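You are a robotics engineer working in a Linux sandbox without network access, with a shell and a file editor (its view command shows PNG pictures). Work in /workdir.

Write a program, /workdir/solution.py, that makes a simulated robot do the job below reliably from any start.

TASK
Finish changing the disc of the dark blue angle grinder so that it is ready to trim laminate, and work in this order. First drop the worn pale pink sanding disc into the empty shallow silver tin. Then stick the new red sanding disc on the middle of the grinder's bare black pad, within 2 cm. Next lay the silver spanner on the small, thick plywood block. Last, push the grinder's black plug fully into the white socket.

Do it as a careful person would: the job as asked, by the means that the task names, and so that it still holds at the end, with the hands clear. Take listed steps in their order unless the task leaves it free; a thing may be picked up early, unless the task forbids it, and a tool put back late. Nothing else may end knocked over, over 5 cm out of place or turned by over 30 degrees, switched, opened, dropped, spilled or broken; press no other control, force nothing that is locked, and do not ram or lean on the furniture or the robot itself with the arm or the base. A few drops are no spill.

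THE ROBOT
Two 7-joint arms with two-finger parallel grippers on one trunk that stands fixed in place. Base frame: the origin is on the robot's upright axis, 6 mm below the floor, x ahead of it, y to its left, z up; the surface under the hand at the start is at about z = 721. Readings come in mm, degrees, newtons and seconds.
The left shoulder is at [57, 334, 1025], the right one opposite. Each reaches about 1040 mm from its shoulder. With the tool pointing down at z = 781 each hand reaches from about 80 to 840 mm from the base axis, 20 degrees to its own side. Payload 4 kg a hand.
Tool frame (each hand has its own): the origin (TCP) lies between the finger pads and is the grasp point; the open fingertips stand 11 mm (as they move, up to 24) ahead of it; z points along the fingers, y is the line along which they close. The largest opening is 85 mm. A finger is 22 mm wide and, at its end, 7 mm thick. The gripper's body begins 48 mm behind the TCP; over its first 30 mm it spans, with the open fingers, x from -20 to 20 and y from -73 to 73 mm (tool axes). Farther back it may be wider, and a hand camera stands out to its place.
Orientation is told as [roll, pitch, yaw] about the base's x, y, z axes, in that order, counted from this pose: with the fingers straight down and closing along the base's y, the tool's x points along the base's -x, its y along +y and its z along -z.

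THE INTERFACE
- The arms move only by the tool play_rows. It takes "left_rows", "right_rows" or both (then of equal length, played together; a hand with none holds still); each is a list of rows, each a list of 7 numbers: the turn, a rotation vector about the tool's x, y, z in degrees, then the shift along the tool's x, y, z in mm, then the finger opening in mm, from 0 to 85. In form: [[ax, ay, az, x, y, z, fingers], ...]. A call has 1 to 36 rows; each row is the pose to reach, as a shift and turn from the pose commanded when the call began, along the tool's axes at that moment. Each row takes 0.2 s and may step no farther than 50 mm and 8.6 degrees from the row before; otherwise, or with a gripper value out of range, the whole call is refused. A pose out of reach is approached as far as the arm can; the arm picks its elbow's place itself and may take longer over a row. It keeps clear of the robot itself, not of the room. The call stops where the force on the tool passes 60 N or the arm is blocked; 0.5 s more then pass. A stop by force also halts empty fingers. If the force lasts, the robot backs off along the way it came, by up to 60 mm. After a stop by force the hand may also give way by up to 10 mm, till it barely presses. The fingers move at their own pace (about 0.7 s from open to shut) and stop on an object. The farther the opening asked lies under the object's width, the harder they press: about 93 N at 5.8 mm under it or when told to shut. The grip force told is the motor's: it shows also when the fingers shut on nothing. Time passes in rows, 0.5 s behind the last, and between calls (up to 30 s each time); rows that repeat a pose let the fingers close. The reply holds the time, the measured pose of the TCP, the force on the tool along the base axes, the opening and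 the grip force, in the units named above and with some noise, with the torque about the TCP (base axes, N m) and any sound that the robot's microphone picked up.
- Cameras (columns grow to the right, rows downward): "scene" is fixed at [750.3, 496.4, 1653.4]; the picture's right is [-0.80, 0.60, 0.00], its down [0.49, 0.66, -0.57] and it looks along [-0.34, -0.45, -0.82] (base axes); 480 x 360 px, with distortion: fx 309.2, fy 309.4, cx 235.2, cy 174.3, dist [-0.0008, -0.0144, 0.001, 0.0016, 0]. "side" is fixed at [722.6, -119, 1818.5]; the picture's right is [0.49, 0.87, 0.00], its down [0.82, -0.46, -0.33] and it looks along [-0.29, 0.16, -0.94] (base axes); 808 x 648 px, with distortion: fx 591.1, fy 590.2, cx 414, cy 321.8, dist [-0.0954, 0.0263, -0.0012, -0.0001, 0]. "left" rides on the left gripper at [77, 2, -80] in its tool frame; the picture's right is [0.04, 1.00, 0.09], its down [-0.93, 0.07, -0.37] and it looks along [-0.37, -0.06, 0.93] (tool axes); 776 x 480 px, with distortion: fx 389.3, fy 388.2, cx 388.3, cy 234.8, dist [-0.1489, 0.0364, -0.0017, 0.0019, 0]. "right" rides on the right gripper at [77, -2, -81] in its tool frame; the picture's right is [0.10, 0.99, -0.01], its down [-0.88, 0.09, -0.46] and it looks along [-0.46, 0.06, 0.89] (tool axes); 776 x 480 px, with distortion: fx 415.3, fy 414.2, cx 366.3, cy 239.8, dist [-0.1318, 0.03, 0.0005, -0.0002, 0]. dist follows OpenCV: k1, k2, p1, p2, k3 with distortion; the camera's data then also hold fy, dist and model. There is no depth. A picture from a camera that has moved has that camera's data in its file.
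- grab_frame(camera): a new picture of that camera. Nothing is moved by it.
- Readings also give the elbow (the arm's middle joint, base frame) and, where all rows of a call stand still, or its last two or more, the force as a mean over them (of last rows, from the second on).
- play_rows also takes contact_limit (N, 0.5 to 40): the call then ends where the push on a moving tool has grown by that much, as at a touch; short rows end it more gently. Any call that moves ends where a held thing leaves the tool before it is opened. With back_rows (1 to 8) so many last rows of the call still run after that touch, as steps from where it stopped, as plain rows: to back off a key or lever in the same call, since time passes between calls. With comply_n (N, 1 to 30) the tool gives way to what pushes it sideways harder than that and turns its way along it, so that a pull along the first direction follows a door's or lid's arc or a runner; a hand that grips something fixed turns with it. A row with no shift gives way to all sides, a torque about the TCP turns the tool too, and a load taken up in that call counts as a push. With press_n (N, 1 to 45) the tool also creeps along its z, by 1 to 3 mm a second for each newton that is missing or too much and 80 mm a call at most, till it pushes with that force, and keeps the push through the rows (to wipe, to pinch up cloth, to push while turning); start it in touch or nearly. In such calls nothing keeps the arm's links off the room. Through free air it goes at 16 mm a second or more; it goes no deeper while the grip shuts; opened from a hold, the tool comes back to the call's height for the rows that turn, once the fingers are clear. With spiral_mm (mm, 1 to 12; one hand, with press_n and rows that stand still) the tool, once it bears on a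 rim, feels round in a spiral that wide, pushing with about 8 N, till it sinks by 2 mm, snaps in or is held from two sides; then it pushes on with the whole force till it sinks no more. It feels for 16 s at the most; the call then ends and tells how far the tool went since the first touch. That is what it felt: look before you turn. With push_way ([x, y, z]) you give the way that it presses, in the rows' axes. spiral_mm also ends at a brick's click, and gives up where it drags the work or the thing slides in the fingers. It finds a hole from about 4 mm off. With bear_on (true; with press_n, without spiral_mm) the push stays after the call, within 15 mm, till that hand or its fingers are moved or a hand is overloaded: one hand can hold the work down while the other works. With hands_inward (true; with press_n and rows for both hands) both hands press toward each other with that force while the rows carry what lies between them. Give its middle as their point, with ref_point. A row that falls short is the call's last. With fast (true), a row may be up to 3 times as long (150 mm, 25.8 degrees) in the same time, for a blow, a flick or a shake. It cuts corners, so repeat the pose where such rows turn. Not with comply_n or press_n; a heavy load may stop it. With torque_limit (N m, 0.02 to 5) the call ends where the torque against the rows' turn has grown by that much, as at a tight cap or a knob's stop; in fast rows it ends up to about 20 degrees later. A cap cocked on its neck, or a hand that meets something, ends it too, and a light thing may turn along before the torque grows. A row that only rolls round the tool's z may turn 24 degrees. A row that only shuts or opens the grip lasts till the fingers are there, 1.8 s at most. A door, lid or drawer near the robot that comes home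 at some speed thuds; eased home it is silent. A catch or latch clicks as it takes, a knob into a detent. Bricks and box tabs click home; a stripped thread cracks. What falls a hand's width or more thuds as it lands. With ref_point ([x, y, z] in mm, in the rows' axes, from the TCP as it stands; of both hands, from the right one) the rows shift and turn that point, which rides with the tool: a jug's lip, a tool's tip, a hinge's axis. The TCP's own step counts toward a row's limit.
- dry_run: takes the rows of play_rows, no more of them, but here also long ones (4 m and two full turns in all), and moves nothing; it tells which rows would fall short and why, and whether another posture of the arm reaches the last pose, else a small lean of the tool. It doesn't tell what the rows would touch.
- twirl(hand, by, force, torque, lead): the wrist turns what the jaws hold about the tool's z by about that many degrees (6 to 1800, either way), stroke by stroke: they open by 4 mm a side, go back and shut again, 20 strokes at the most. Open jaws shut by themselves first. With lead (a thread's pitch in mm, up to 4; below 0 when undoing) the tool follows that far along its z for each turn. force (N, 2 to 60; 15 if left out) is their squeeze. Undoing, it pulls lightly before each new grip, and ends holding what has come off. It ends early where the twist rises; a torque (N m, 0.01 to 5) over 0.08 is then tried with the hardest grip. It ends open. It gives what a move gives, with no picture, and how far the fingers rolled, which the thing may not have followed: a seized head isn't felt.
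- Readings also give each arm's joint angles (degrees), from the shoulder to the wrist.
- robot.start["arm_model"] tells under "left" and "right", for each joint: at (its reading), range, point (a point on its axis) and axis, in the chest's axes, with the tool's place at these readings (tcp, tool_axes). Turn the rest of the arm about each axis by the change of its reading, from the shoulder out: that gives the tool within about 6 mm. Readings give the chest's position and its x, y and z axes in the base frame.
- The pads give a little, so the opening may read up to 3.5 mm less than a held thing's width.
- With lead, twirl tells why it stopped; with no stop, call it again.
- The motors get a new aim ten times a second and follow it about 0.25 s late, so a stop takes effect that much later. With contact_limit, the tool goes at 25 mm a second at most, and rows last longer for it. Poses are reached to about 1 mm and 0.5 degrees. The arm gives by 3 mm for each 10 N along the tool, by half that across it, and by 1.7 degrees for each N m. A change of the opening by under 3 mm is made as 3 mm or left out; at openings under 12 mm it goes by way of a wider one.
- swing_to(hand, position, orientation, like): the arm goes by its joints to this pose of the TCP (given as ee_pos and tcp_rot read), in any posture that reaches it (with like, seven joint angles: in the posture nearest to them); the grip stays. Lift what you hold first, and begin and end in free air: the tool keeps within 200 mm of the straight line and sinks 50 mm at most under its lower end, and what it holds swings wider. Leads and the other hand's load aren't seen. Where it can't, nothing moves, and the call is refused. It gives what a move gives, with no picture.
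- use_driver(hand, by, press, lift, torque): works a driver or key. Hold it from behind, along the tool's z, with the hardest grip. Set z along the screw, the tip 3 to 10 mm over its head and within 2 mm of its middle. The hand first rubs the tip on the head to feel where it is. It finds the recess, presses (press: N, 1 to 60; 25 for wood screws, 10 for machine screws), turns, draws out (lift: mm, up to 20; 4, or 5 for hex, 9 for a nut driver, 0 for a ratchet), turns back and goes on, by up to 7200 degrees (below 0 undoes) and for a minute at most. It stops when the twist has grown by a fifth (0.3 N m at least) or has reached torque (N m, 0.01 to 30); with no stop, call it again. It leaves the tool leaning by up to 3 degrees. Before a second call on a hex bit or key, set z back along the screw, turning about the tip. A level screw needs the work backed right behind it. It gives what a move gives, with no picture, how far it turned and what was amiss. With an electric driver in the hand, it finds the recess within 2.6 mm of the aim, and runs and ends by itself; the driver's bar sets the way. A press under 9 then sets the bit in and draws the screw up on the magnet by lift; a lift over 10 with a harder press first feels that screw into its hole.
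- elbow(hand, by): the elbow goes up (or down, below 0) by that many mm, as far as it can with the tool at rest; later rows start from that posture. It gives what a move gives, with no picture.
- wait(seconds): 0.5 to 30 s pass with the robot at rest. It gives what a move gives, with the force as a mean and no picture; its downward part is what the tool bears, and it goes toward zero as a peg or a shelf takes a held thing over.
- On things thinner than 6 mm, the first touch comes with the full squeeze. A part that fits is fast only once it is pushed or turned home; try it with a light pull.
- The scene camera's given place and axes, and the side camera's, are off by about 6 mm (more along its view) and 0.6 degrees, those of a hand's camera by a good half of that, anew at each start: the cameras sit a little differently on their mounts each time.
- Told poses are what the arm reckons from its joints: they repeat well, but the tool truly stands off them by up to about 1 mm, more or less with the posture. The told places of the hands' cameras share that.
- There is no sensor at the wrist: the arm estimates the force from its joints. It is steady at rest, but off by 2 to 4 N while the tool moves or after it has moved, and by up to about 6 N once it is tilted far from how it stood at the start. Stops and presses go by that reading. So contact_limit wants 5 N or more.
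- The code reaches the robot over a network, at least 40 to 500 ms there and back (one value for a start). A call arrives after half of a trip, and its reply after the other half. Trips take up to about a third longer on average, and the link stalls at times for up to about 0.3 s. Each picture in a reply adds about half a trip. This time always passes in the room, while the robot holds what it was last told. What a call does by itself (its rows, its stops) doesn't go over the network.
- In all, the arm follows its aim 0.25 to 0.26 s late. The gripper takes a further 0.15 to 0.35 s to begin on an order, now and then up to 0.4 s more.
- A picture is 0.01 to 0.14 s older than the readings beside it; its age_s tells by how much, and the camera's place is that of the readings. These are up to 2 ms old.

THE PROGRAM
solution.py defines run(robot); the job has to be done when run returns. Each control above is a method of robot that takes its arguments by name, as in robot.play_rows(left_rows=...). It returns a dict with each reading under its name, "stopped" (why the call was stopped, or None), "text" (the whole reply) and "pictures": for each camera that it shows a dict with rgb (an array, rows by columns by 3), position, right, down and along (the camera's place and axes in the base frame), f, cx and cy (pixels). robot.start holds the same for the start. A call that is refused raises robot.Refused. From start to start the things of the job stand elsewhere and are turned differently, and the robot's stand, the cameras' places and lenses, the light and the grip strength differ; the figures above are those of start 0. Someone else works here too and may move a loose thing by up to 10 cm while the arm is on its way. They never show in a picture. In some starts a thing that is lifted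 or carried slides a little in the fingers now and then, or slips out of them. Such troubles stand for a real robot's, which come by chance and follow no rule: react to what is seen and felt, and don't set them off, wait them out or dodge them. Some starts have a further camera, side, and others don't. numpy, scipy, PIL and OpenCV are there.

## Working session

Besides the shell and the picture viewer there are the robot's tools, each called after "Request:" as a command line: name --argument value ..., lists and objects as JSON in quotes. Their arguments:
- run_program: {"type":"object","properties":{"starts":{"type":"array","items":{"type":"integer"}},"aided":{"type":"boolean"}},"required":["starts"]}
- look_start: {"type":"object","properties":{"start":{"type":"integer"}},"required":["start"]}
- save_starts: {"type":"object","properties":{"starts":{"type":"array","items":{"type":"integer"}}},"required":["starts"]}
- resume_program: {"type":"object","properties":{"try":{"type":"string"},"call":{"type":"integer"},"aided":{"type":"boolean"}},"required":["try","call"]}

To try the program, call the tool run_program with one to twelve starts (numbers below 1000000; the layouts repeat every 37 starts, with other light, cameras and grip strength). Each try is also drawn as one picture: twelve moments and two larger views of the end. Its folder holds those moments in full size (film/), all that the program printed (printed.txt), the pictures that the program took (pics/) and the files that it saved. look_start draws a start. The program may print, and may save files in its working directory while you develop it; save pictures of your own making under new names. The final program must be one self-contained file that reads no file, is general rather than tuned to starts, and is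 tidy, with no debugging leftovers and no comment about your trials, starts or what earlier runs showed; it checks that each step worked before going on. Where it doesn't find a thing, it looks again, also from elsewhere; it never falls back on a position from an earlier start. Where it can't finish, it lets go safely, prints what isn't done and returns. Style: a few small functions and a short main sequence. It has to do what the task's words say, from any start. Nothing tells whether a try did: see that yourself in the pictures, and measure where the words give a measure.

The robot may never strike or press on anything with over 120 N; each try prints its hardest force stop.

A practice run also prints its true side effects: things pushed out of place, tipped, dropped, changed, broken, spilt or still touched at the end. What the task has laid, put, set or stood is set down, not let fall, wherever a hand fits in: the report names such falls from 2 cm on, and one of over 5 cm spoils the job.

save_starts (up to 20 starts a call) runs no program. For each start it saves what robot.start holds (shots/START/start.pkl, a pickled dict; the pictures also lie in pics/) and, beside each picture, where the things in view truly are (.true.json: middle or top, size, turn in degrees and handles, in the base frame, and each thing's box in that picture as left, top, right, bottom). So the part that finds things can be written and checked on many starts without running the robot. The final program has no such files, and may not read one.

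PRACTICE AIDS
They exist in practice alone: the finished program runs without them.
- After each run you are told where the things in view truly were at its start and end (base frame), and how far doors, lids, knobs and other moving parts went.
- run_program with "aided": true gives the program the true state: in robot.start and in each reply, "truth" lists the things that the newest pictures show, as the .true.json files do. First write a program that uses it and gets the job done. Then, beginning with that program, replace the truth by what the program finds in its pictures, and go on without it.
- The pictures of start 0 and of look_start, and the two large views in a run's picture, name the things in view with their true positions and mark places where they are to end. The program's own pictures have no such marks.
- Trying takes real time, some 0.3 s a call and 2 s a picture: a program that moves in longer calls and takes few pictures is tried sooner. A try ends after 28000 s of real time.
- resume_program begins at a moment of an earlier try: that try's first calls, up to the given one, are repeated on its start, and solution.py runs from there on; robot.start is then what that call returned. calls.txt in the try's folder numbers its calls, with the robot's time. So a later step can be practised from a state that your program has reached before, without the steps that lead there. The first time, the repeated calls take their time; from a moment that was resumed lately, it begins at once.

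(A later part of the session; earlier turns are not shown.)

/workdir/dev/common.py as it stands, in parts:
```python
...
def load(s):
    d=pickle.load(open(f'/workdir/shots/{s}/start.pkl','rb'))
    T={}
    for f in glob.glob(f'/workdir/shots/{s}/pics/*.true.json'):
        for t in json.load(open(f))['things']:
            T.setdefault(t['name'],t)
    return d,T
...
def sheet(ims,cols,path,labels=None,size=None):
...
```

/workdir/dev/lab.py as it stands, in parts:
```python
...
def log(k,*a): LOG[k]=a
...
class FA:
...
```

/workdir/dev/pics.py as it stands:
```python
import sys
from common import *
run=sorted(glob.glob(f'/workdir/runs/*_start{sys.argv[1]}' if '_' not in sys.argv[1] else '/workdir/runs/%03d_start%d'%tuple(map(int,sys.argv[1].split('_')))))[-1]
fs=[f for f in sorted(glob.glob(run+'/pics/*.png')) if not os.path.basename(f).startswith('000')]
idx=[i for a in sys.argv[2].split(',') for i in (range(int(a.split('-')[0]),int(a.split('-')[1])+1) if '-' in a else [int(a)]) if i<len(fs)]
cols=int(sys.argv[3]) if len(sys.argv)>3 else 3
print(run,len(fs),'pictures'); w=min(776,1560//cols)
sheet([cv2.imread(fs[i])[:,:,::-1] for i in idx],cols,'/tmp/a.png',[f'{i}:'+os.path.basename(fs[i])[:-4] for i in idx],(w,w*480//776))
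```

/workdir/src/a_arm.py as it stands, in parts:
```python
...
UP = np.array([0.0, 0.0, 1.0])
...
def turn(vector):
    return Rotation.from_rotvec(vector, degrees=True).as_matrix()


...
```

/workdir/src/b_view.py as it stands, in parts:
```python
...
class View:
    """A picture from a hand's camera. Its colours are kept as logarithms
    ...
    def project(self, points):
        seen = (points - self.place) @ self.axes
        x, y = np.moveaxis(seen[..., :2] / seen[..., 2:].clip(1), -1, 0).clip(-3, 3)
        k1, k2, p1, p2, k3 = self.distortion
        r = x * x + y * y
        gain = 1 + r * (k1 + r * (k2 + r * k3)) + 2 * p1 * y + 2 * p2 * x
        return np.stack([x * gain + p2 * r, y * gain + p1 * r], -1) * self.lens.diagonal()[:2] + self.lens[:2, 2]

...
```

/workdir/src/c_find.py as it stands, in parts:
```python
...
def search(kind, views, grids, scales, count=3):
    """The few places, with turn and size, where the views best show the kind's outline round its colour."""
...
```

```bash
cd /workdir && cat dev/common.py dev/lab.py dev/ff.sh; wc dev/fake.py; du -sh runs data shots; df -h /workdir | tail -1
```

```text
import pickle, json, glob, os, numpy as np, cv2
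def load(s):
    d=pickle.load(open(f'/workdir/shots/{s}/start.pkl','rb'))
    T={}
    for f in glob.glob(f'/workdir/shots/{s}/pics/*.true.json'):
        for t in json.load(open(f))['things']:
            T.setdefault(t['name'],t)
    return d,T
def starts():
    return sorted(int(os.path.basename(p)) for p in glob.glob('/workdir/shots/*'))
def sheet(ims,cols,path,labels=None,size=None):
    if size is None: size=(ims[0].shape[1],ims[0].shape[0])
    out=[]
    for i,im in enumerate(ims):
        im=cv2.resize(im,size,interpolation=cv2.INTER_AREA if im.shape[1]>size[0] else cv2.INTER_CUBIC).copy()
        if im.ndim==2: im=np.dstack([im]*3)
        if labels is not None: cv2.putText(im,str(labels[i]),(4,16),cv2.FONT_HERSHEY_SIMPLEX,0.55,(255,255,0),2)
        out.append(im)
    while len(out)%cols: out.append(np.zeros_like(out[0]))
    rows=[np.hstack(out[i:i+cols]) for i in range(0,len(out),cols)]
    cv2.imwrite(path,np.vstack(rows)[:,:,::-1])
def proj(p,P):
    P=np.atleast_2d(np.asarray(P,float))-p['position']
    x=P@p['right']; y=P@p['down']; z=P@p['along']
    x=x/z;y=y/z; k1,k2,p1,p2,k3=p['dist']; r=x*x+y*y
    s=1+k1*r+k2*r*r+k3*r**3
    return np.c_[p['f']*(x*s+2*p1*x*y+p2*(r+2*x*x))+p['cx'], p['fy']*(y*s+p1*(r+2*y*y)+2*p2*x*y)+p['cy']]
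def crop(p,P,half_mm,out=200):
    u,v=proj(p,P)[0]; z=(np.array(P)-p['position'])@p['along']; h=half_mm*p['f']/z
    s=out/(2*h); M=np.array([[s,0,out/2-s*u],[0,s,out/2-s*v]])
    return cv2.warpAffine(p['rgb'],M,(out,out),flags=cv2.INTER_CUBIC)
def ray(p,uv):
    K=np.array([[p['f'],0,p['cx']],[0,p['fy'],p['cy']],[0,0,1]])
    n=cv2.undistortPointsIter(np.array(uv,float).reshape(-1,1,2),K,np.array(p['dist'],float),None,None,(3,50,1e-9))[:,0]
    d=n[:,:1]*p['right']+n[:,1:]*p['down']+p['along']; return d/np.linalg.norm(d,axis=1)[:,None]
def tri(obs):
    A=np.zeros((3,3));b=np.zeros(3)
    for p,uv in obs:
        d=ray(p,uv)[0]; M=np.eye(3)-np.outer(d,d); A+=M; b+=M@p['position']
    return np.linalg.solve(A,b)
def onz(p,uv,z):
    d=ray(p,uv); return p['position']+d*((z-p['position'][2])/d[:,2:])
from common import *
import sys,time
np.set_printoptions(suppress=True,linewidth=200,precision=2)
LOG={}
def log(k,*a): LOG[k]=a
for f in sorted(glob.glob('/workdir/src/[a-z]_*.py')): exec(compile(open(f).read(),f,'exec'))
class FA:
    def __init__(s,h): s.hand=h; s.camera_error=np.zeros(6)
def ids(): return [int(a) for a in sys.argv[1:] if a.isdigit()] or sorted(int(os.path.basename(f)[:-4]) for f in glob.glob('/workdir/data/*.pkl'))
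def data(s,cal=True):
    S=pickle.load(open(f'/workdir/data/{s}.pkl','rb')); arms={h:FA(h) for h in('left','right')}; V=[]
    cf=f'/workdir/data/{s}.cal'; c=pickle.load(open(cf,'rb')) if cal and os.path.exists(cf) else None
    for p in S:
        a=arms[p['hand']]; a.pose=p['pose']; a.width=p['width']; p['rgb']=cv2.imdecode(p['png'],1)
        if c: a.camera_error=c[p['hand']]
        v=View(a,p); v.tag=p['tag']; v.rgb=p['rgb']; v.truth=p['truth']; v.pose=p['pose']; v.pic=p; V.append(v)
    sv=[v for v in V if v.tag=='survey']
    if not c:
        z=calibrate(sv,list(arms.values())); c={h:a.camera_error for h,a in arms.items()}; c['z']=z; pickle.dump(c,open(cf,'wb'))
        for v in V: v.correct(v.arm.camera_error)
    return sv,V,sv[-1].truth,c['z']
def top(t): return np.array(t['top'] if 'top' in t else [*t['centre'][:2],t['foot_top_z'][1]],float)
def posts(T,z,skip=()):
    P=[]
    for n in ('used sanding disc','new coarse disc','shallow tin','wood stain tin','small wax polish tin','cut-off glue bottle'):
        if n in T and n not in skip: t=T[n]; P.append([*t['centre'][:2],t['foot_top_z'][0],t['foot_top_z'][1],t['size'][0]/2+3])
    return P
def draw(v,f,half=55,out=240,rgb=None):
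    u,w=v.project(f.place); h=half*v.lens[0,0]/((f.place-v.place)@v.axes[:,2]); k=out/(2*h)
    im=cv2.warpAffine(v.rgb,np.array([[k,0,out/2-k*u],[0,k,out/2-k*w]]),(out,out),flags=cv2.INTER_CUBIC)
    P,_,off,st=trace_edges(f,v,1)
    for p,o,a in zip((v.project(P)-[u,w])*k+out/2,off,st): cv2.circle(im,(int(p[0]+.5),int(p[1]+.5)),1,(0,255,0) if a>.5 and abs(o)<1.2 else (255,0,0),-1)
    return im
export OMP_NUM_THREADS=1 OPENBLAS_NUM_THREADS=1
(python3 fake.py $(seq 0 17) > /tmp/f1 2>&1 &  python3 fake.py $(seq 18 36) > /tmp/f2 2>&1; wait); cat /tmp/f1 /tmp/f2 | cut -c1-200
  81  380 5908 dev/fake.py
661M	runs
144M	data
246M	shots
/dev/vda        252G  2.5G   79G   4% /
```

```bash
cd /workdir/dev && python3 pics.py 19_0 28-30,46,66,86-89 3
```

```text
/workdir/runs/019_start0 102 pictures
```

View /tmp/a.png

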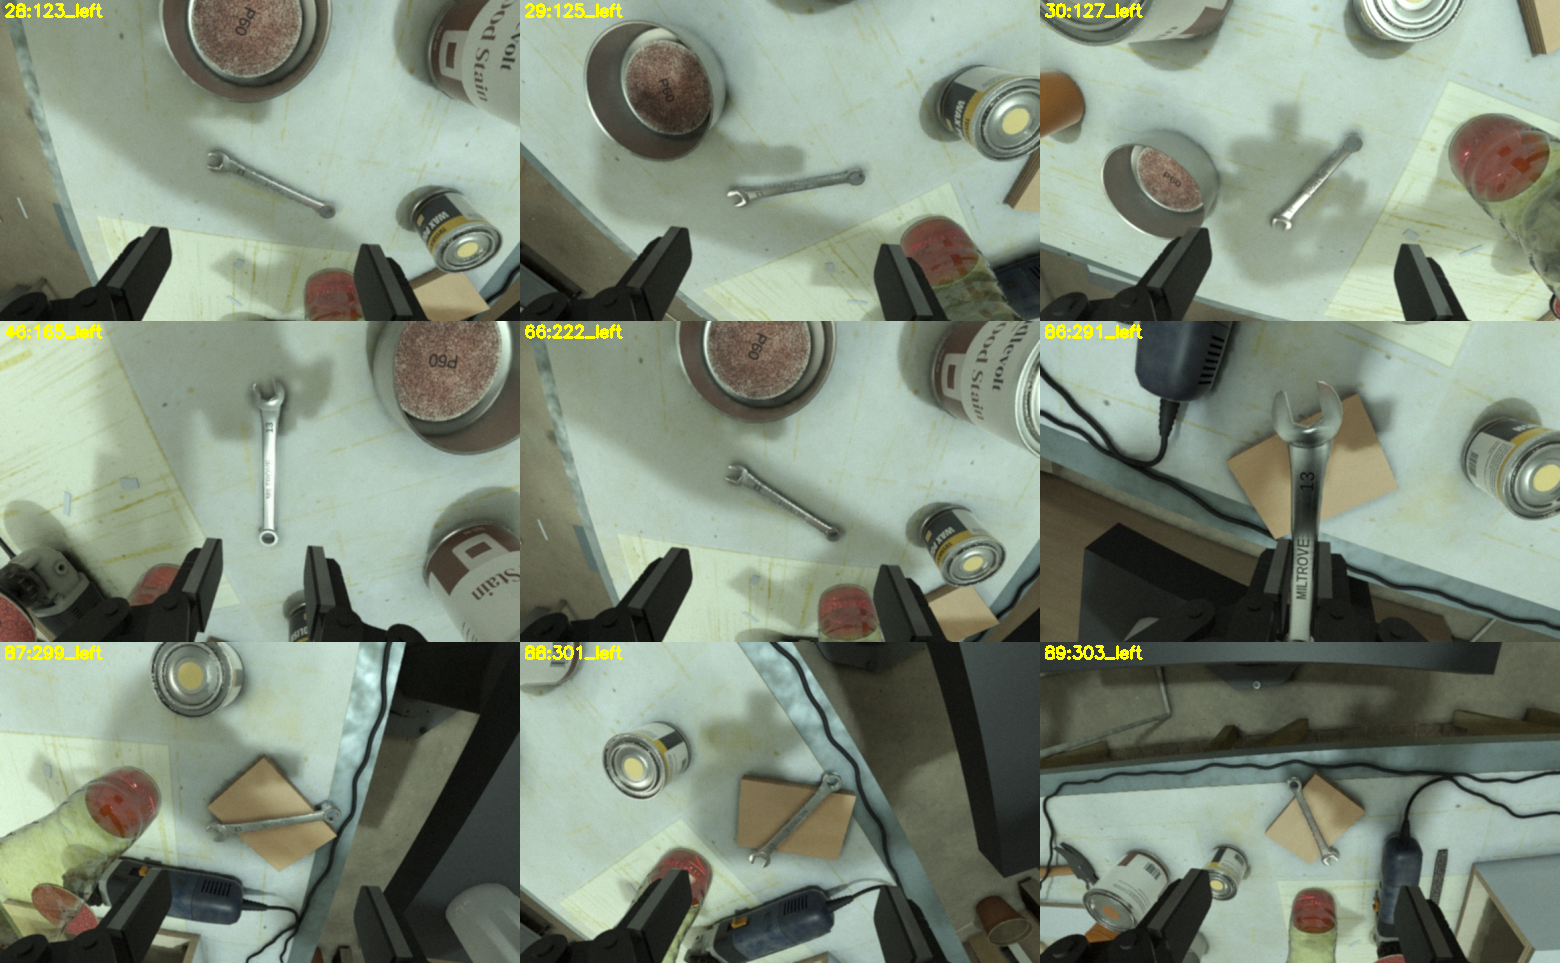

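```bash
cd /workdir && for s in 1 2 4 6 8; do echo "== $s"; grep -i "spanner\|on block" runs/019_start$s/log.txt | cut -c1-150 | head -24; done
```

```text
== 1
   56 c30 p12 find spanner 12 [679.6  29.9 712.9] 0.47 0.69 scale 0.94
  250 c104 p31 find spanner 3 [671.7  26.3 711.2] 0.44 0.54 scale 0.92
  250 c104 p31 on block [-148.4 -249.1  -15.9]
  256 c107 p32 stayed spanner [2.5 2. ] 0.44
  271 c114 p32    truth spanner [680.0, 30.0, 714.0] -> [441.0, 210.0, 841.0] yaw 85.0 tilt 1
  286 c122 p33    truth spanner [441.0, 210.0, 841.0] -> [441.0, 211.0, 731.0] yaw 85.0 tilt 1
  294 c126 p36 find spanner 3 [442.6 219.2 732.6] 0.18 0.65 scale 0.91
  294 c126 p36 find spanner 3 [499.5 210.4 727. ] 0.12 0.38 scale 0.91
  294 c126 p36 find spanner 3 [383.1 186.4 728.4] 0.12 0.34 scale 0.95
  294 c126 p36 on block [17.1  0.6  5.4]
== 2
   53 c30 p12 find spanner 12 [716.3  34.8 710.6] 0.50 0.72 scale 0.90
  241 c106 p31 find spanner 3 [720.4  39.  706.8] 0.40 0.50 scale 0.91
  241 c106 p31 on block [-306.7  -92.   -15.2]
  245 c109 p32 stayed spanner [-3.1 -1.9] 0.53
  252 c113 p32 TROUBLE spanner the fingers missed the spanner
  267 c122 p35 find spanner 3 [689.7 -21.3 710.3] 0.42 0.49 scale 0.91
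  277 c128 p38 find spanner 3 [692.3 -21.7 709.1] 0.38 0.44 scale 0.90
  277 c128 p38 find spanner 3 [617.9 -79.2 708.9] 0.14 0.15 scale 0.91
  277 c128 p38 find spanner 3 [746.4  15.7 711.4] 0.13 0.26 scale 0.88
  277 c128 p38 TROUBLE spanner the spanner is not to be seen
  290 c137 p41 find spanner 3 [691.3 -23.7 711.8] 0.38 0.50 scale 0.91
  290 c137 p41 on block [-329.7  -26.8  -10.2]
  297 c140 p42 stayed spanner [-3.6 -1.7] 0.55
  313 c147 p42    truth spanner [718.0, 35.0, 711.0] -> [436.0, 185.0, 834.0] yaw 137.0 tilt 1
  326 c155 p43    truth spanner [436.0, 185.0, 834.0] -> [436.0, 185.0, 726.0] yaw 137.0 tilt 1
  334 c159 p46 find spanner 3 [539.1 183.5 725.6] 0.17 0.24 scale 0.93
  334 c159 p46 find spanner 3 [452.2 172.9 725.7] 0.17 0.50 scale 0.82
  334 c159 p46 find spanner 3 [367.1 190.8 728.2] 0.14 0.33 scale 0.93
  334 c159 p46 on block [-21.2  -0.6   3.6]
== 4
   71 c30 p12 find spanner 12 [680.6  10.3 705.7] 0.46 0.71 scale 0.86
  310 c116 p35 find spanner 3 [680.7  10.8 705.3] 0.37 0.53 scale 0.88
  310 c116 p35 on block [-237.4  120.6  -11.4]
  316 c119 p36 stayed spanner [ 0.1 -1. ] 0.58
  331 c126 p36    truth spanner [680.0, 10.0, 705.0] -> [484.0, 192.0, 829.0] yaw -15.0 tilt 1
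  347 c134 p37    truth spanner [484.0, 192.0, 829.0] -> [484.0, 191.0, 721.0] yaw -15.0 tilt 1
  356 c138 p40 find spanner 3 [588.7 196.6 724.1] 0.18 0.23 scale 0.88
  356 c138 p40 find spanner 3 [471.2 193.  722.4] 0.16 0.56 scale 0.85
  356 c138 p40 find spanner 3 [495.1 134.  719.1] 0.15 0.23 scale 0.89
  356 c138 p40 on block [13.   0.7  5.6]
== 6
   69 c30 p12 find spanner 12 [649.1 -75.  730.6] 0.30 0.66 scale 0.89
   69 c30 p12 find spanner 12 [ 652.6 -549.2  736.3] 0.28 0.45 scale 1.01
   69 c30 p12 find spanner 12 [731.4 368.9 730.7] 0.24 0.46 scale 1.05
  283 c105 p31 find spanner 3 [639.4 -69.5 743.7] 0.21 0.30 scale 0.89
  283 c105 p31 find spanner 3 [ 642.5 -123.5  728.9] 0.12 0.28 scale 0.88
  283 c105 p31 find spanner 3 [657.4 -19.3 744.1] 0.10 0.22 scale 0.90
  345 c130 p43 find spanner 12 [643.9 -72.9 731.8] 0.29 0.56 scale 0.86
  345 c130 p43 find spanner 12 [706.8 430.2 725.5] 0.23 0.38 scale 0.88
  345 c130 p43 find spanner 12 [609.8 497.3 745.9] 0.22 0.41 scale 0.88
  365 c136 p46 find spanner 3 [639.3 -51.6 749.1] 0.22 0.36 scale 0.83
  365 c136 p46 find spanner 3 [ 645.  -104.5  746.2] 0.13 0.26 scale 0.88
  365 c136 p46 find spanner 3 [718.4 -86.9 747.4] 0.10 0.14 scale 0.88
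  365 c136 p46 TROUBLE spanner the spanner is not to be seen
== 8
   62 c30 p12 find spanner 12 [788.9 135.  772. ] 0.45 0.71 scale 1.03
  262 c106 p31 find spanner 3 [791.8 140.4 768.5] 0.46 0.53 scale 1.01
  262 c106 p31 find spanner 3 [739.4 111.5 790.5] 0.26 0.28 scale 1.00
  262 c106 p31 on block [ 120.2 -288.6  -13.8]
  269 c109 p32 stayed spanner [-1.4 -1.9] 0.51
  285 c116 p32    truth spanner [790.0, 136.0, 770.0] -> [503.0, 262.0, 893.0] yaw -135.0 tilt 1
  301 c124 p33    truth spanner [503.0, 262.0, 893.0] -> [503.0, 263.0, 787.0] yaw -135.0 tilt 1
  310 c128 p36 find spanner 3 [609.3 299.4 767.7] 0.18 0.26 scale 1.02
  310 c128 p36 find spanner 3 [519.4 201.5 783.4] 0.15 0.24 scale 1.01
  310 c128 p36 find spanner 3 [412.1 232.3 786.4] 0.15 0.24 scale 1.03
  368 c154 p48 find spanner 12 [675.3 573.6 780.7] 0.25 0.61 scale 1.04
  368 c154 p48 find spanner 12 [527.8 286.3 788.1] 0.25 0.58 scale 0.93
  368 c154 p48 find spanner 12 [ 724.4 -399.5  769.3] 0.25 0.38 scale 0.98
  381 c160 p51 find spanner 3 [713.2 578.8 770.6] 0.17 0.23 scale 1.03
  381 c160 p51 find spanner 3 [649.7 568.7 784.1] 0.13 0.40 scale 0.95
  381 c160 p51 find spanner 3 [718.9 623.8 773.7] 0.13 0.32 scale 1.02
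  381 c160 p51 TROUBLE spanner the spanner is not to be seen
  395 c169 p54 find spanner 3 [713.5 580.4 770. ] 0.16 0.24 scale 1.06
  395 c169 p54 find spanner 3 [660.5 569.9 787.7] 0.14 0.24 scale 1.04
  395 c169 p54 find spanner 3 [559.2 612.4 789.6] 0.10 0.26 scale 1.07
  453 c195 p66 find spanner 12 [686.6 569.  784.7] 0.29 0.59 scale 1.03
  453 c195 p66 find spanner 12 [505.3 264.6 787.9] 0.26 0.82 scale 1.00
  453 c195 p66 find spanner 12 [ 713.3 -498.7  770.1] 0.24 0.33 scale 1.05
  471 c201 p69 find spanner 3 [611.  290.3 766.6] 0.17 0.27 scale 1.08
```

```bash
cd /workdir/dev && cat >> lab.py <<'E'
def rundir(r):
    return sorted(glob.glob(f'/workdir/runs/*_start{r}' if '_' not in str(r) else '/workdir/runs/%03d_start%d'%tuple(map(int,r.split('_')))))[-1]
def meta(r): return pickle.load(open(rundir(r)+'/meta.pkl','rb'))
def rviews(r,idx=None):
    run=rundir(r); S=meta(r)
    fs=[f for f in sorted(glob.glob(run+'/pics/*.png'),key=lambda f:int(os.path.basename(f).split('_')[0])) if not os.path.basename(f).startswith('000')]
    V=[]
    for i in (range(len(S)) if idx is None else idx):
        p=S[i]; a=FA(p['hand']); a.pose=p['pose']; a.width=p['width']
        a.camera_error=p['err'] if i>=12 else next((q['err'] for q in S[12:] if q['hand']==p['hand']),S[-1].get('errs',{}).get(p['hand'],p['err']))
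        p['rgb']=cv2.imread(fs[i])[:,:,::-1].copy(); v=View(a,p); v.rgb=p['rgb']; v.truth=p['truth']; v.pose=p['pose']; v.pic=p; v.i=i; V.append(v)
    return V
def rect(v,place,axes,half,pitch):
    y,x=np.mgrid[half[1]:-half[1]:-pitch,-half[0]:half[0]:pitch]
    P=place+x[...,None]*axes[:,0]+y[...,None]*axes[:,1]
    return cv2.remap(v.rgb,v.project(P).astype(np.float32),None,cv2.INTER_CUBIC)
E
cat > q1.py <<'E'
from lab import *
ims=[];L=[]
for r,ii in {'19_0':[28,30,46,87],'19_1':[28,29,31,34],'19_2':[28,29,31,44],'19_4':[32,33,35,38],'19_6':[28,29,30,44],'19_8':[28,29,31,34]}.items():
    for v in rviews(r,ii):
        t=v.truth['spanner']; l=t['size'][0]
        if v.i==ii[0]: print(r,t,v.pic['bench'],v.pic['things']['grinder pad'][2])
        k=l/170
        ims.append(rect(v,np.array(t['centre'],float),turn(UP*t['yaw'])*k,(97.5,25),0.5)); L.append('')
sheet(ims,4,'/tmp/a.png',L)
E
python3 q1.py
```

```text
19_0 {'name': 'spanner', 'centre': [671.0, 134.0, 725.0], 'size': [157.0, 27.0, 8.0], 'yaw': -13.0, 'tilt': 1, 'foot_top_z': [720.0, 730.0], 'handles': [[672.0, 133.0, 725.0]]} 721.5 0.9809525729188713
19_1 {'name': 'spanner', 'centre': [680.0, 30.0, 714.0], 'size': [171.0, 29.0, 9.0], 'yaw': 13.0, 'tilt': 1, 'foot_top_z': [708.0, 719.0], 'handles': [[680.0, 30.0, 714.0]]} 709.5 0.974406531707344
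19_2 {'name': 'spanner', 'centre': [718.0, 35.0, 711.0], 'size': [152.0, 26.0, 8.0], 'yaw': -149.0, 'tilt': 1, 'foot_top_z': [706.0, 715.0], 'handles': [[717.0, 35.0, 711.0]]} 706.5 0.9607550242241102
19_4 {'name': 'spanner', 'centre': [680.0, 10.0, 705.0], 'size': [152.0, 26.0, 8.0], 'yaw': 47.0, 'tilt': 1, 'foot_top_z': [701.0, 710.0], 'handles': [[681.0, 10.0, 705.0]]} 701.0 0.9736184182434555
19_6 {'name': 'spanner', 'centre': [648.0, -81.0, 729.0], 'size': [162.0, 28.0, 8.0], 'yaw': -104.0, 'tilt': 1, 'foot_top_z': [724.0, 734.0], 'handles': [[648.0, -81.0, 729.0]]} 725.0 0.9984975601727811
19_8 {'name': 'spanner', 'centre': [790.0, 136.0, 770.0], 'size': [169.0, 29.0, 9.0], 'yaw': -149.0, 'tilt': 1, 'foot_top_z': [764.0, 775.0], 'handles': [[789.0, 136.0, 770.0]]} 766.0 1.0765563900814843
```

View /tmp/a.png

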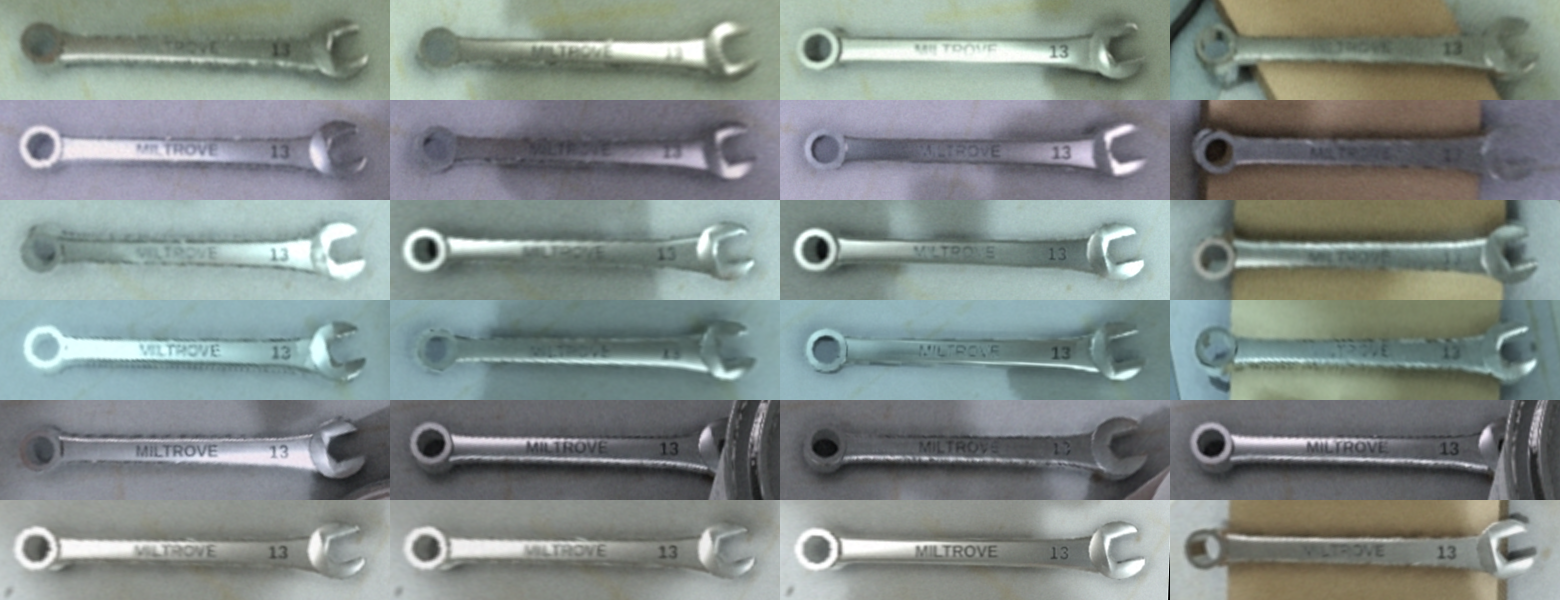

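```bash
cd /workdir/dev && cat > q2.py <<'E'
from lab import *
import re
# collect the view sets in which the spanner was sought
cases=[]
for run in sorted(glob.glob('/workdir/runs/01[89]_start*')):
    r='%d_%d'%tuple(map(int,re.findall(r'(\d+)_start(\d+)',run)[0])); seen=set()
    for l in open(run+'/log.txt'):
        m=re.search(r' p(\d+) find spanner (\d+) ',l)
        if m and m.group(1) not in seen:
            seen.add(m.group(1)); p,n=map(int,m.groups()); cases.append((r,list(range(p-n,p))))
out=[]
for r,idx in cases:
    S=meta(r)[idx[-1]]; t=S['truth'].get('spanner')
    if not t: continue
    known=S['things'].get('spanner')
    if len(idx)==3 and np.abs(known[0]-t['centre'])[:2].max()>110: kind='absent'
    else: kind='block' if t['centre'][2]>(S['bench'] or 9999)+12 else 'bench'
    out.append((r,idx,kind)); print(r,idx[0],len(idx),kind)
pickle.dump(out,open('/tmp/sp_cases.pkl','wb'))
E
python3 q2.py | tr '\n' ';'
```

```text
18_0 0 12 bench;18_1 0 12 bench;18_1 58 3 bench;18_1 61 12 bench;18_1 73 3 bench;18_1 76 3 bench;18_1 79 12 bench;18_1 91 3 bench;18_1 94 3 bench;18_1 97 12 bench;18_1 109 3 bench;18_1 112 3 bench;18_1 115 12 bench;18_1 127 3 bench;18_1 130 3 bench;18_1 133 12 bench;18_1 145 3 bench;18_1 148 3 bench;18_1 151 12 bench;18_1 163 3 bench;19_0 0 12 bench;19_0 28 3 bench;19_0 31 12 bench;19_0 43 3 bench;19_0 47 3 bench;19_0 50 12 bench;19_0 62 3 bench;19_0 66 3 bench;19_0 70 3 bench;19_0 74 3 bench;19_0 78 3 bench;19_0 82 3 bench;19_0 87 3 block;19_0 90 12 block;19_1 0 12 bench;19_1 28 3 bench;19_1 33 3 block;19_2 0 12 bench;19_2 28 3 bench;19_2 32 3 bench;19_2 35 3 bench;19_2 38 3 bench;19_2 43 3 block;19_4 0 12 bench;19_4 32 3 bench;19_4 37 3 block;19_6 0 12 bench;19_6 28 3 bench;19_6 31 12 bench;19_6 43 3 bench;19_8 0 12 bench;19_8 28 3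 bench;19_8 33 3 block;19_8 36 12 block;19_8 48 3 absent;19_8 51 3 absent;19_8 54 12 block;19_8 66 3 block;19_8 69 3 block;19_8 72 12 block;19_8 84 3 absent;19_8 87 3 absent;19_8 90 12 block;19_8 102 3 block;19_8 105 3 block;19_8 108 12 block;19_8 120 3 block;
```

```bash
cd /workdir/dev && python3 pics.py 19_2 30-32,41 2; grep -n "" ../runs/019_start2/log.txt | sed -n '/p31/,/p43/p' | cut -c1-200 | head -40; ls ../runs/019_start2; python3 -c "
from lab import *
S=meta('19_2')
for i in (30,31,32,33,41,42): print(S[i]['truth']['spanner'])"
```

```text
/workdir/runs/019_start2 56 pictures
52:  241 c106 p31 find spanner 3 [720.4  39.  706.8] 0.40 0.50 scale 0.91
53:  241 c106 p31 on block [-306.7  -92.   -15.2]
54:  243 c107 p31 choose left [718.  37. 841.   4.  -7.  31.] cost 109 gap 2 (18) play 23
55:  245 c109 p32 stayed spanner [-3.1 -1.9] 0.53
56:  249 c111 p32    . left [717.6  36.5 737.4   3.7  -7.   31.1] w 40.0 F [-0.6, -0.5, 0.4]  stopped in row 9 (left hand): the force on the tool changed by as much as was asked; the commanded pose no
57:  252 c113 p32 TROUBLE spanner the fingers missed the spanner
58:  258 c116 p32 choose left [667.  -6. 880.   3.  -4.  40.] cost 68 gap 6 (18) play 25
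59:  260 c118 p33 choose left [667.  -6. 880.   3.  -4.  40.] cost 3 gap 24 (18) play 25
60:  262 c120 p34 choose left [732.  19. 892.  -9.  -5. 120.] cost 25 gap 14 (18) play 16
61:  267 c122 p35 find spanner 3 [689.7 -21.3 710.3] 0.42 0.49 scale 0.91
62:  267 c122 p35 choose left [701. -41. 895.  -9.  -5. 120.] cost 20 gap 34 (18) play 17
63:  269 c124 p36 choose left [636. -66. 883.   3.  -4.  40.] cost 2 gap 58 (5) play 20
64:  274 c126 p37 choose left [620. -21. 883.   0.  -5.   0.] cost 16 gap 21 (18) play 40
65:  277 c128 p38 find spanner 3 [692.3 -21.7 709.1] 0.38 0.44 scale 0.90
66:  277 c128 p38 find spanner 3 [617.9 -79.2 708.9] 0.14 0.15 scale 0.91
67:  277 c128 p38 find spanner 3 [746.4  15.7 711.4] 0.13 0.26 scale 0.88
68:  277 c128 p38 TROUBLE spanner the spanner is not to be seen
69:  280 c131 p38 choose left [620. -21. 883.   0.  -5.   0.] cost 15 gap 26 (18) play 42
70:  282 c133 p39 choose left [636. -66. 883.   3.  -4.  40.] cost 1 gap 36 (18) play 20
71:  286 c135 p40 choose left [701. -41. 895.  -9.  -5. 120.] cost 22 gap 56 (18) play 17
72:  290 c137 p41 find spanner 3 [691.3 -23.7 711.8] 0.38 0.50 scale 0.91
73:  290 c137 p41 on block [-329.7  -26.8  -10.2]
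74:  292 c138 p41 choose left [688. -26. 846.   4.  -7. 214.] cost 14 gap 20 (0) play 19
75:  297 c140 p42 stayed spanner [-3.6 -1.7] 0.55
76:  302 c142 p42    . left [688.3 -25.9 731.8   4.5  -6.6 213.9] w 40.5 F [-0.5, 0.1, 1.8]  stopped in row 14 (left hand): the force on the tool changed by as much as was asked; the commanded pose no
77:  307 c145 p42 choose left [434. 190. 856.  -6.  -6. 136.] cost 17 gap 15 (21) play 18
78:  313 c147 p42    truth new coarse disc [512.0, 46.0, 776.0] -> [672.0, 329.0, 801.0] yaw 145.0 tilt 0
79:  313 c147 p42    truth spanner [718.0, 35.0, 711.0] -> [436.0, 185.0, 834.0] yaw 137.0 tilt 1
80:  313 c147 p42    load [436.8 186.8 834.7] w 12.1
81:  313 c147 p43 stayed plywood block [0.7 1.1] 0.55
calls.txt
film
film.png
log.txt
meta.pkl
pics
printed.txt
solution.py
{'name': 'spanner', 'centre': [718.0, 35.0, 711.0], 'size': [152.0, 26.0, 8.0], 'yaw': -149.0, 'tilt': 1, 'foot_top_z': [706.0, 715.0], 'handles': [[717.0, 35.0, 711.0]]}
{'name': 'spanner', 'centre': [718.0, 35.0, 711.0], 'size': [152.0, 26.0, 8.0], 'yaw': -149.0, 'tilt': 1, 'foot_top_z': [706.0, 715.0], 'handles': [[717.0, 35.0, 711.0]]}
{'name': 'spanner', 'centre': [718.0, 35.0, 711.0], 'size': [152.0, 26.0, 8.0], 'yaw': -149.0, 'tilt': 1, 'foot_top_z': [706.0, 715.0], 'handles': [[717.0, 35.0, 711.0]]}
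{'name': 'spanner', 'centre': [718.0, 35.0, 711.0], 'size': [152.0, 26.0, 8.0], 'yaw': -149.0, 'tilt': 1, 'foot_top_z': [706.0, 715.0], 'handles': [[717.0, 35.0, 711.0]]}
{'name': 'spanner', 'centre': [718.0, 35.0, 711.0], 'size': [152.0, 26.0, 8.0], 'yaw': -149.0, 'tilt': 1, 'foot_top_z': [706.0, 715.0], 'handles': [[717.0, 35.0, 711.0]]}
{'name': 'spanner', 'centre': [436.0, 185.0, 834.0], 'size': [152.0, 26.0, 8.0], 'yaw': 137.0, 'tilt': 1, 'foot_top_z': [829.0, 838.0], 'handles': [[436.0, 186.0, 834.0]]}
```

View /tmp/a.png

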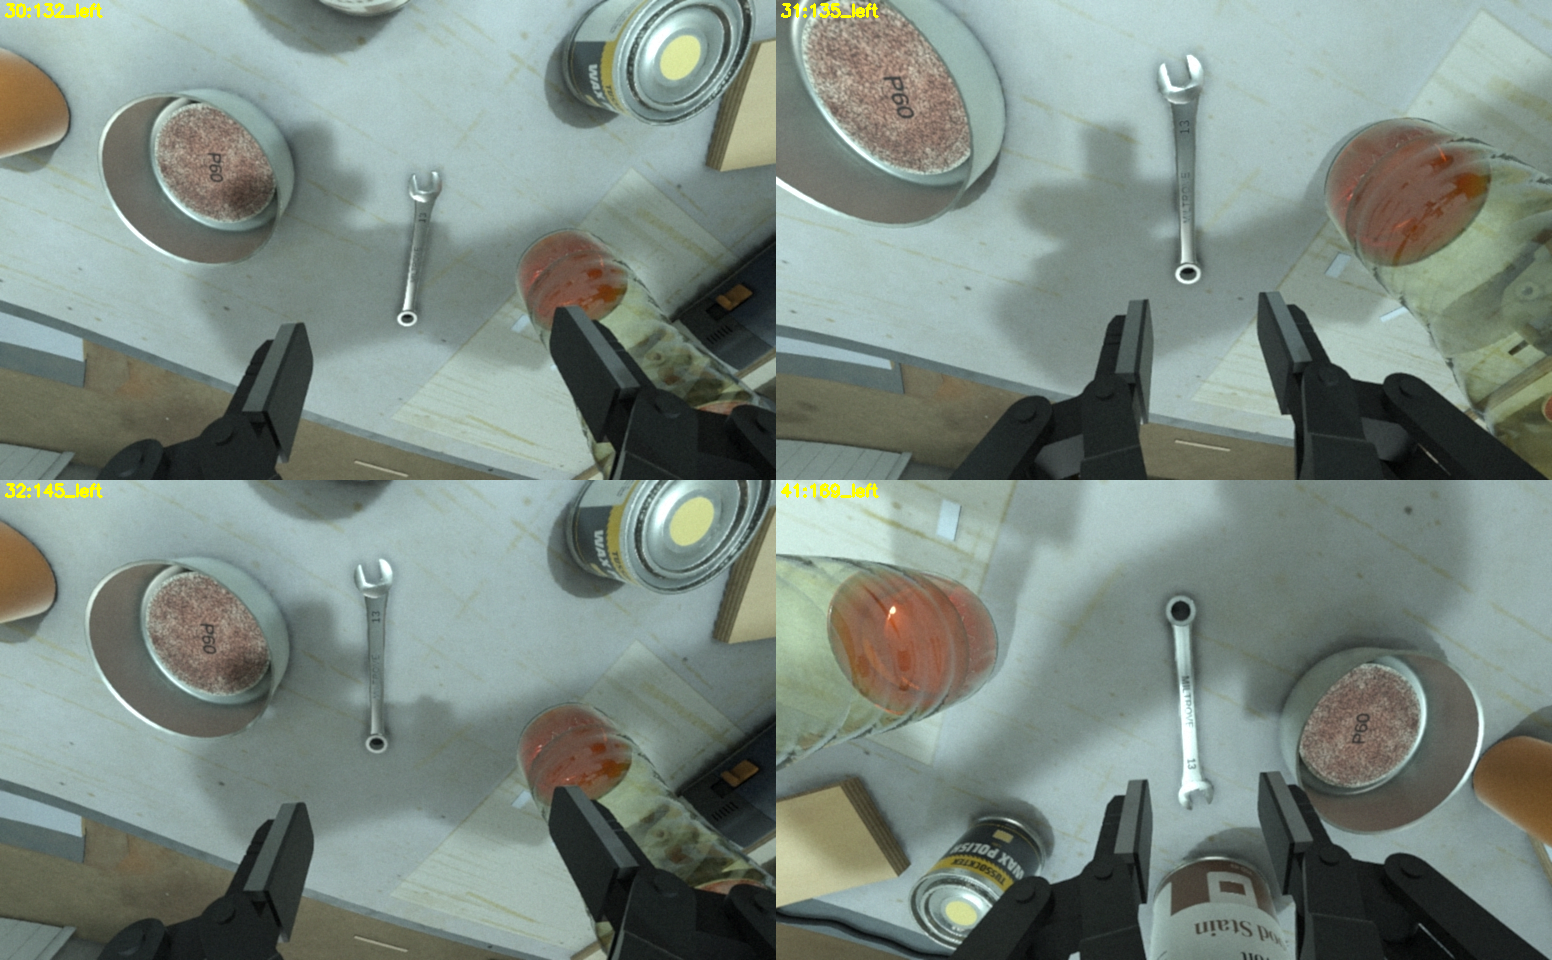

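```bash
cd /workdir/dev && sed -n 14,52p ../runs/019_start2/log.txt | cut -c1-170; python3 -c "
from lab import *
S=meta('19_2')
for i in range(20,46): print(i,S[i]['truth']['spanner']['centre'],S[i]['truth']['new coarse disc']['centre'],end=' | ')"
```

```text
   53 c30 p12 find plug 12 [ 486.1 -215.8  736.2] 0.26 0.93 scale 0.95
   53 c30 p12 choose right [ 472. -158.  991.    2.   -5.   20.] cost 5 gap 143 (13) play 16
   79 c32 p13 choose right [484. -89. 991.  -3.  -4. -40.] cost 5 gap 137 (18) play 41
   83 c34 p14 choose right [ 572.  -73.  991.   -4.    3. -120.] cost 3 gap 84 (18) play 29
   87 c36 p15 find worn disc 3 [ 536.6 -133.8  819.2] 0.53 0.71 scale 0.93
   89 c37 p15 choose right [ 469. -214.  940.   65.  -55.  -40.] cost 163 gap 3 (5) play 3
   96 c39 p16 stayed worn disc [-1.5 -2.9] 0.72
  109 c47 p16 choose right [ 733. -133.  868.    0.  -30.  -90.] cost 0 gap 27 (14) play 12
  114 c49 p16    load [ 756.7 -135.   828.3] w 1.2
  114 c49 p17 stayed shallow tin [-0.6  1.2] 0.4
  120 c53 p17 choose right [ 772. -118.  947.    6.   -8. -140.] cost 48 gap 72 (13) play 4
  124 c55 p18 choose right [701. -88. 935.  -3.  -4. -40.] cost 9 gap 72 (18) play 20
  129 c57 p19 choose right [ 689. -109.  935.   -2.   -5.  -20.] cost 19 gap 98 (18) play 25
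  132 c59 p20 find worn disc 3 [ 740.3 -134.6  712.1] 0.33 0.76 scale 0.94
  132 c59 p20 choose right [ 420. -480. 1140.    0.   -0.  -70.] cost 0 gap 123 (5) play 24
  142 c61 p20 choose left [457.  91. 949.  -3.  -4. -40.] cost 8 gap 61 (18) play 16
  148 c63 p20    truth used sanding disc [535.0, -134.0, 818.0] -> [742.0, -135.0, 712.0] yaw 28.0 tilt 0
  148 c63 p21 choose left [457.   1. 949.   3.  -4.  40.] cost 3 gap 81 (18) play 36
  152 c65 p22 choose left [523. -23. 949.   5.   1. 100.] cost 5 gap 78 (18) play 34
  156 c67 p23 find new disc 3 [511.7  46.9 776.4] 0.68 0.98 scale 0.93
  156 c67 p23 on pad [-148.2 -286.9  -21.4]
  158 c68 p23 choose left [478. 138. 913. -71. -26.  20.] cost 122 gap 3 (6) play 16
  164 c70 p24 stayed new disc [-2.   0.7] 0.98
  178 c78 p24 choose left [626. 346. 909. -22. -61.  70.] cost 42 gap 7 (7) play 11
  186 c80 p24    load [661.3 334.1 891.5] w 1.2
  186 c80 p25 stayed grinder pad [1.5 1. ] 0.67
  194 c84 p25    . left [609.5 352.3 825.2 -22.2 -61.1  70.2] w 13.9 F [-0.1, 0.7, 1.9]  stopped in row 14 (left hand): the force on the tool changed by as much as was as
  197 c86 p25 choose left [592. 334. 994.   0.  -5.   0.] cost 2 gap 60 (18) play 16
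  202 c88 p26 choose left [627. 273. 994.   4.  -2.  60.] cost 7 gap 18 (18) play 36
  206 c90 p27 choose left [697. 273. 994.   4.   2. 120.] cost 13 gap 17 (18) play 17
  210 c92 p28 find new disc 3 [670.5 330.1 801.6] 0.74 0.92 scale 0.95
  210 c92 p28 on pad [10.6 -3.7  3.8]
  212 c93 p28 choose left [671. 330. 886.   0.   0. 150.] cost 14 gap 12 (14) play 36
  219 c96 p28    . left [671.2 330.4 826.6   0.1  -0.  150.1] w 0.0 F [-1.1, -0.8, 2.0]  stopped in row 11 (left hand): the force on the tool changed by as much as was as
  220 c97 p28 choose left [ 420.  480. 1140.    0.   -0.   70.] cost 0 gap 69 (18) play 25
  228 c100 p28 choose left [720.  12. 896. -10.  -2. 100.] cost 84 gap 3 (18) play 11
  234 c102 p29 choose left [663. -10. 884.   3.  -4.  40.] cost 4 gap 19 (18) play 25
  238 c104 p30 choose left [663. -10. 884.   3.  -4.  40.] cost 32 gap 29 (18) play 25
  241 c106 p31 find spanner 3 [720.4  39.  706.8] 0.40 0.50 scale 0.91
20 [718.0, 35.0, 711.0] [512.0, 46.0, 776.0] | 21 [718.0, 35.0, 711.0] [512.0, 46.0, 776.0] | 22 [718.0, 35.0, 711.0] [512.0, 46.0, 776.0] | 23 [718.0, 35.0, 711.0] [512.0, 46.0, 776.0] | 24 [718.0, 35.0, 711.0] [512.0, 46.0, 776.0] | 25 [718.0, 35.0, 711.0] [512.0, 46.0, 776.0] | 26 [718.0, 35.0, 711.0] [512.0, 46.0, 776.0] | 27 [718.0, 35.0, 711.0] [512.0, 46.0, 776.0] | 28 [718.0, 35.0, 711.0] [512.0, 46.0, 776.0] | 29 [718.0, 35.0, 711.0] [512.0, 46.0, 776.0] | 30 [718.0, 35.0, 711.0] [512.0, 46.0, 776.0] | 31 [718.0, 35.0, 711.0] [512.0, 46.0, 776.0] | 32 [718.0, 35.0, 711.0] [512.0, 46.0, 776.0] | 33 [718.0, 35.0, 711.0] [512.0, 46.0, 776.0] | 34 [718.0, 35.0, 711.0] [512.0, 46.0, 776.0] | 35 [718.0, 35.0, 711.0] [512.0, 46.0, 776.0] | 36 [718.0, 35.0, 711.0] [512.0, 46.0, 776.0] | 37 [718.0, 35.0, 711.0] [512.0, 46.0, 776.0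] | 38 [718.0, 35.0, 711.0] [512.0, 46.0, 776.0] | 39 [718.0, 35.0, 711.0] [512.0, 46.0, 776.0] | 40 [718.0, 35.0, 711.0] [512.0, 46.0, 776.0] | 41 [718.0, 35.0, 711.0] [512.0, 46.0, 776.0] | 42 [436.0, 185.0, 834.0] [672.0, 329.0, 801.0] | 43 [436.0, 185.0, 726.0] [672.0, 329.0, 801.0] | 44 [436.0, 185.0, 726.0] [672.0, 329.0, 801.0] | 45 [436.0, 185.0, 726.0] [672.0, 329.0, 801.0] | 
```

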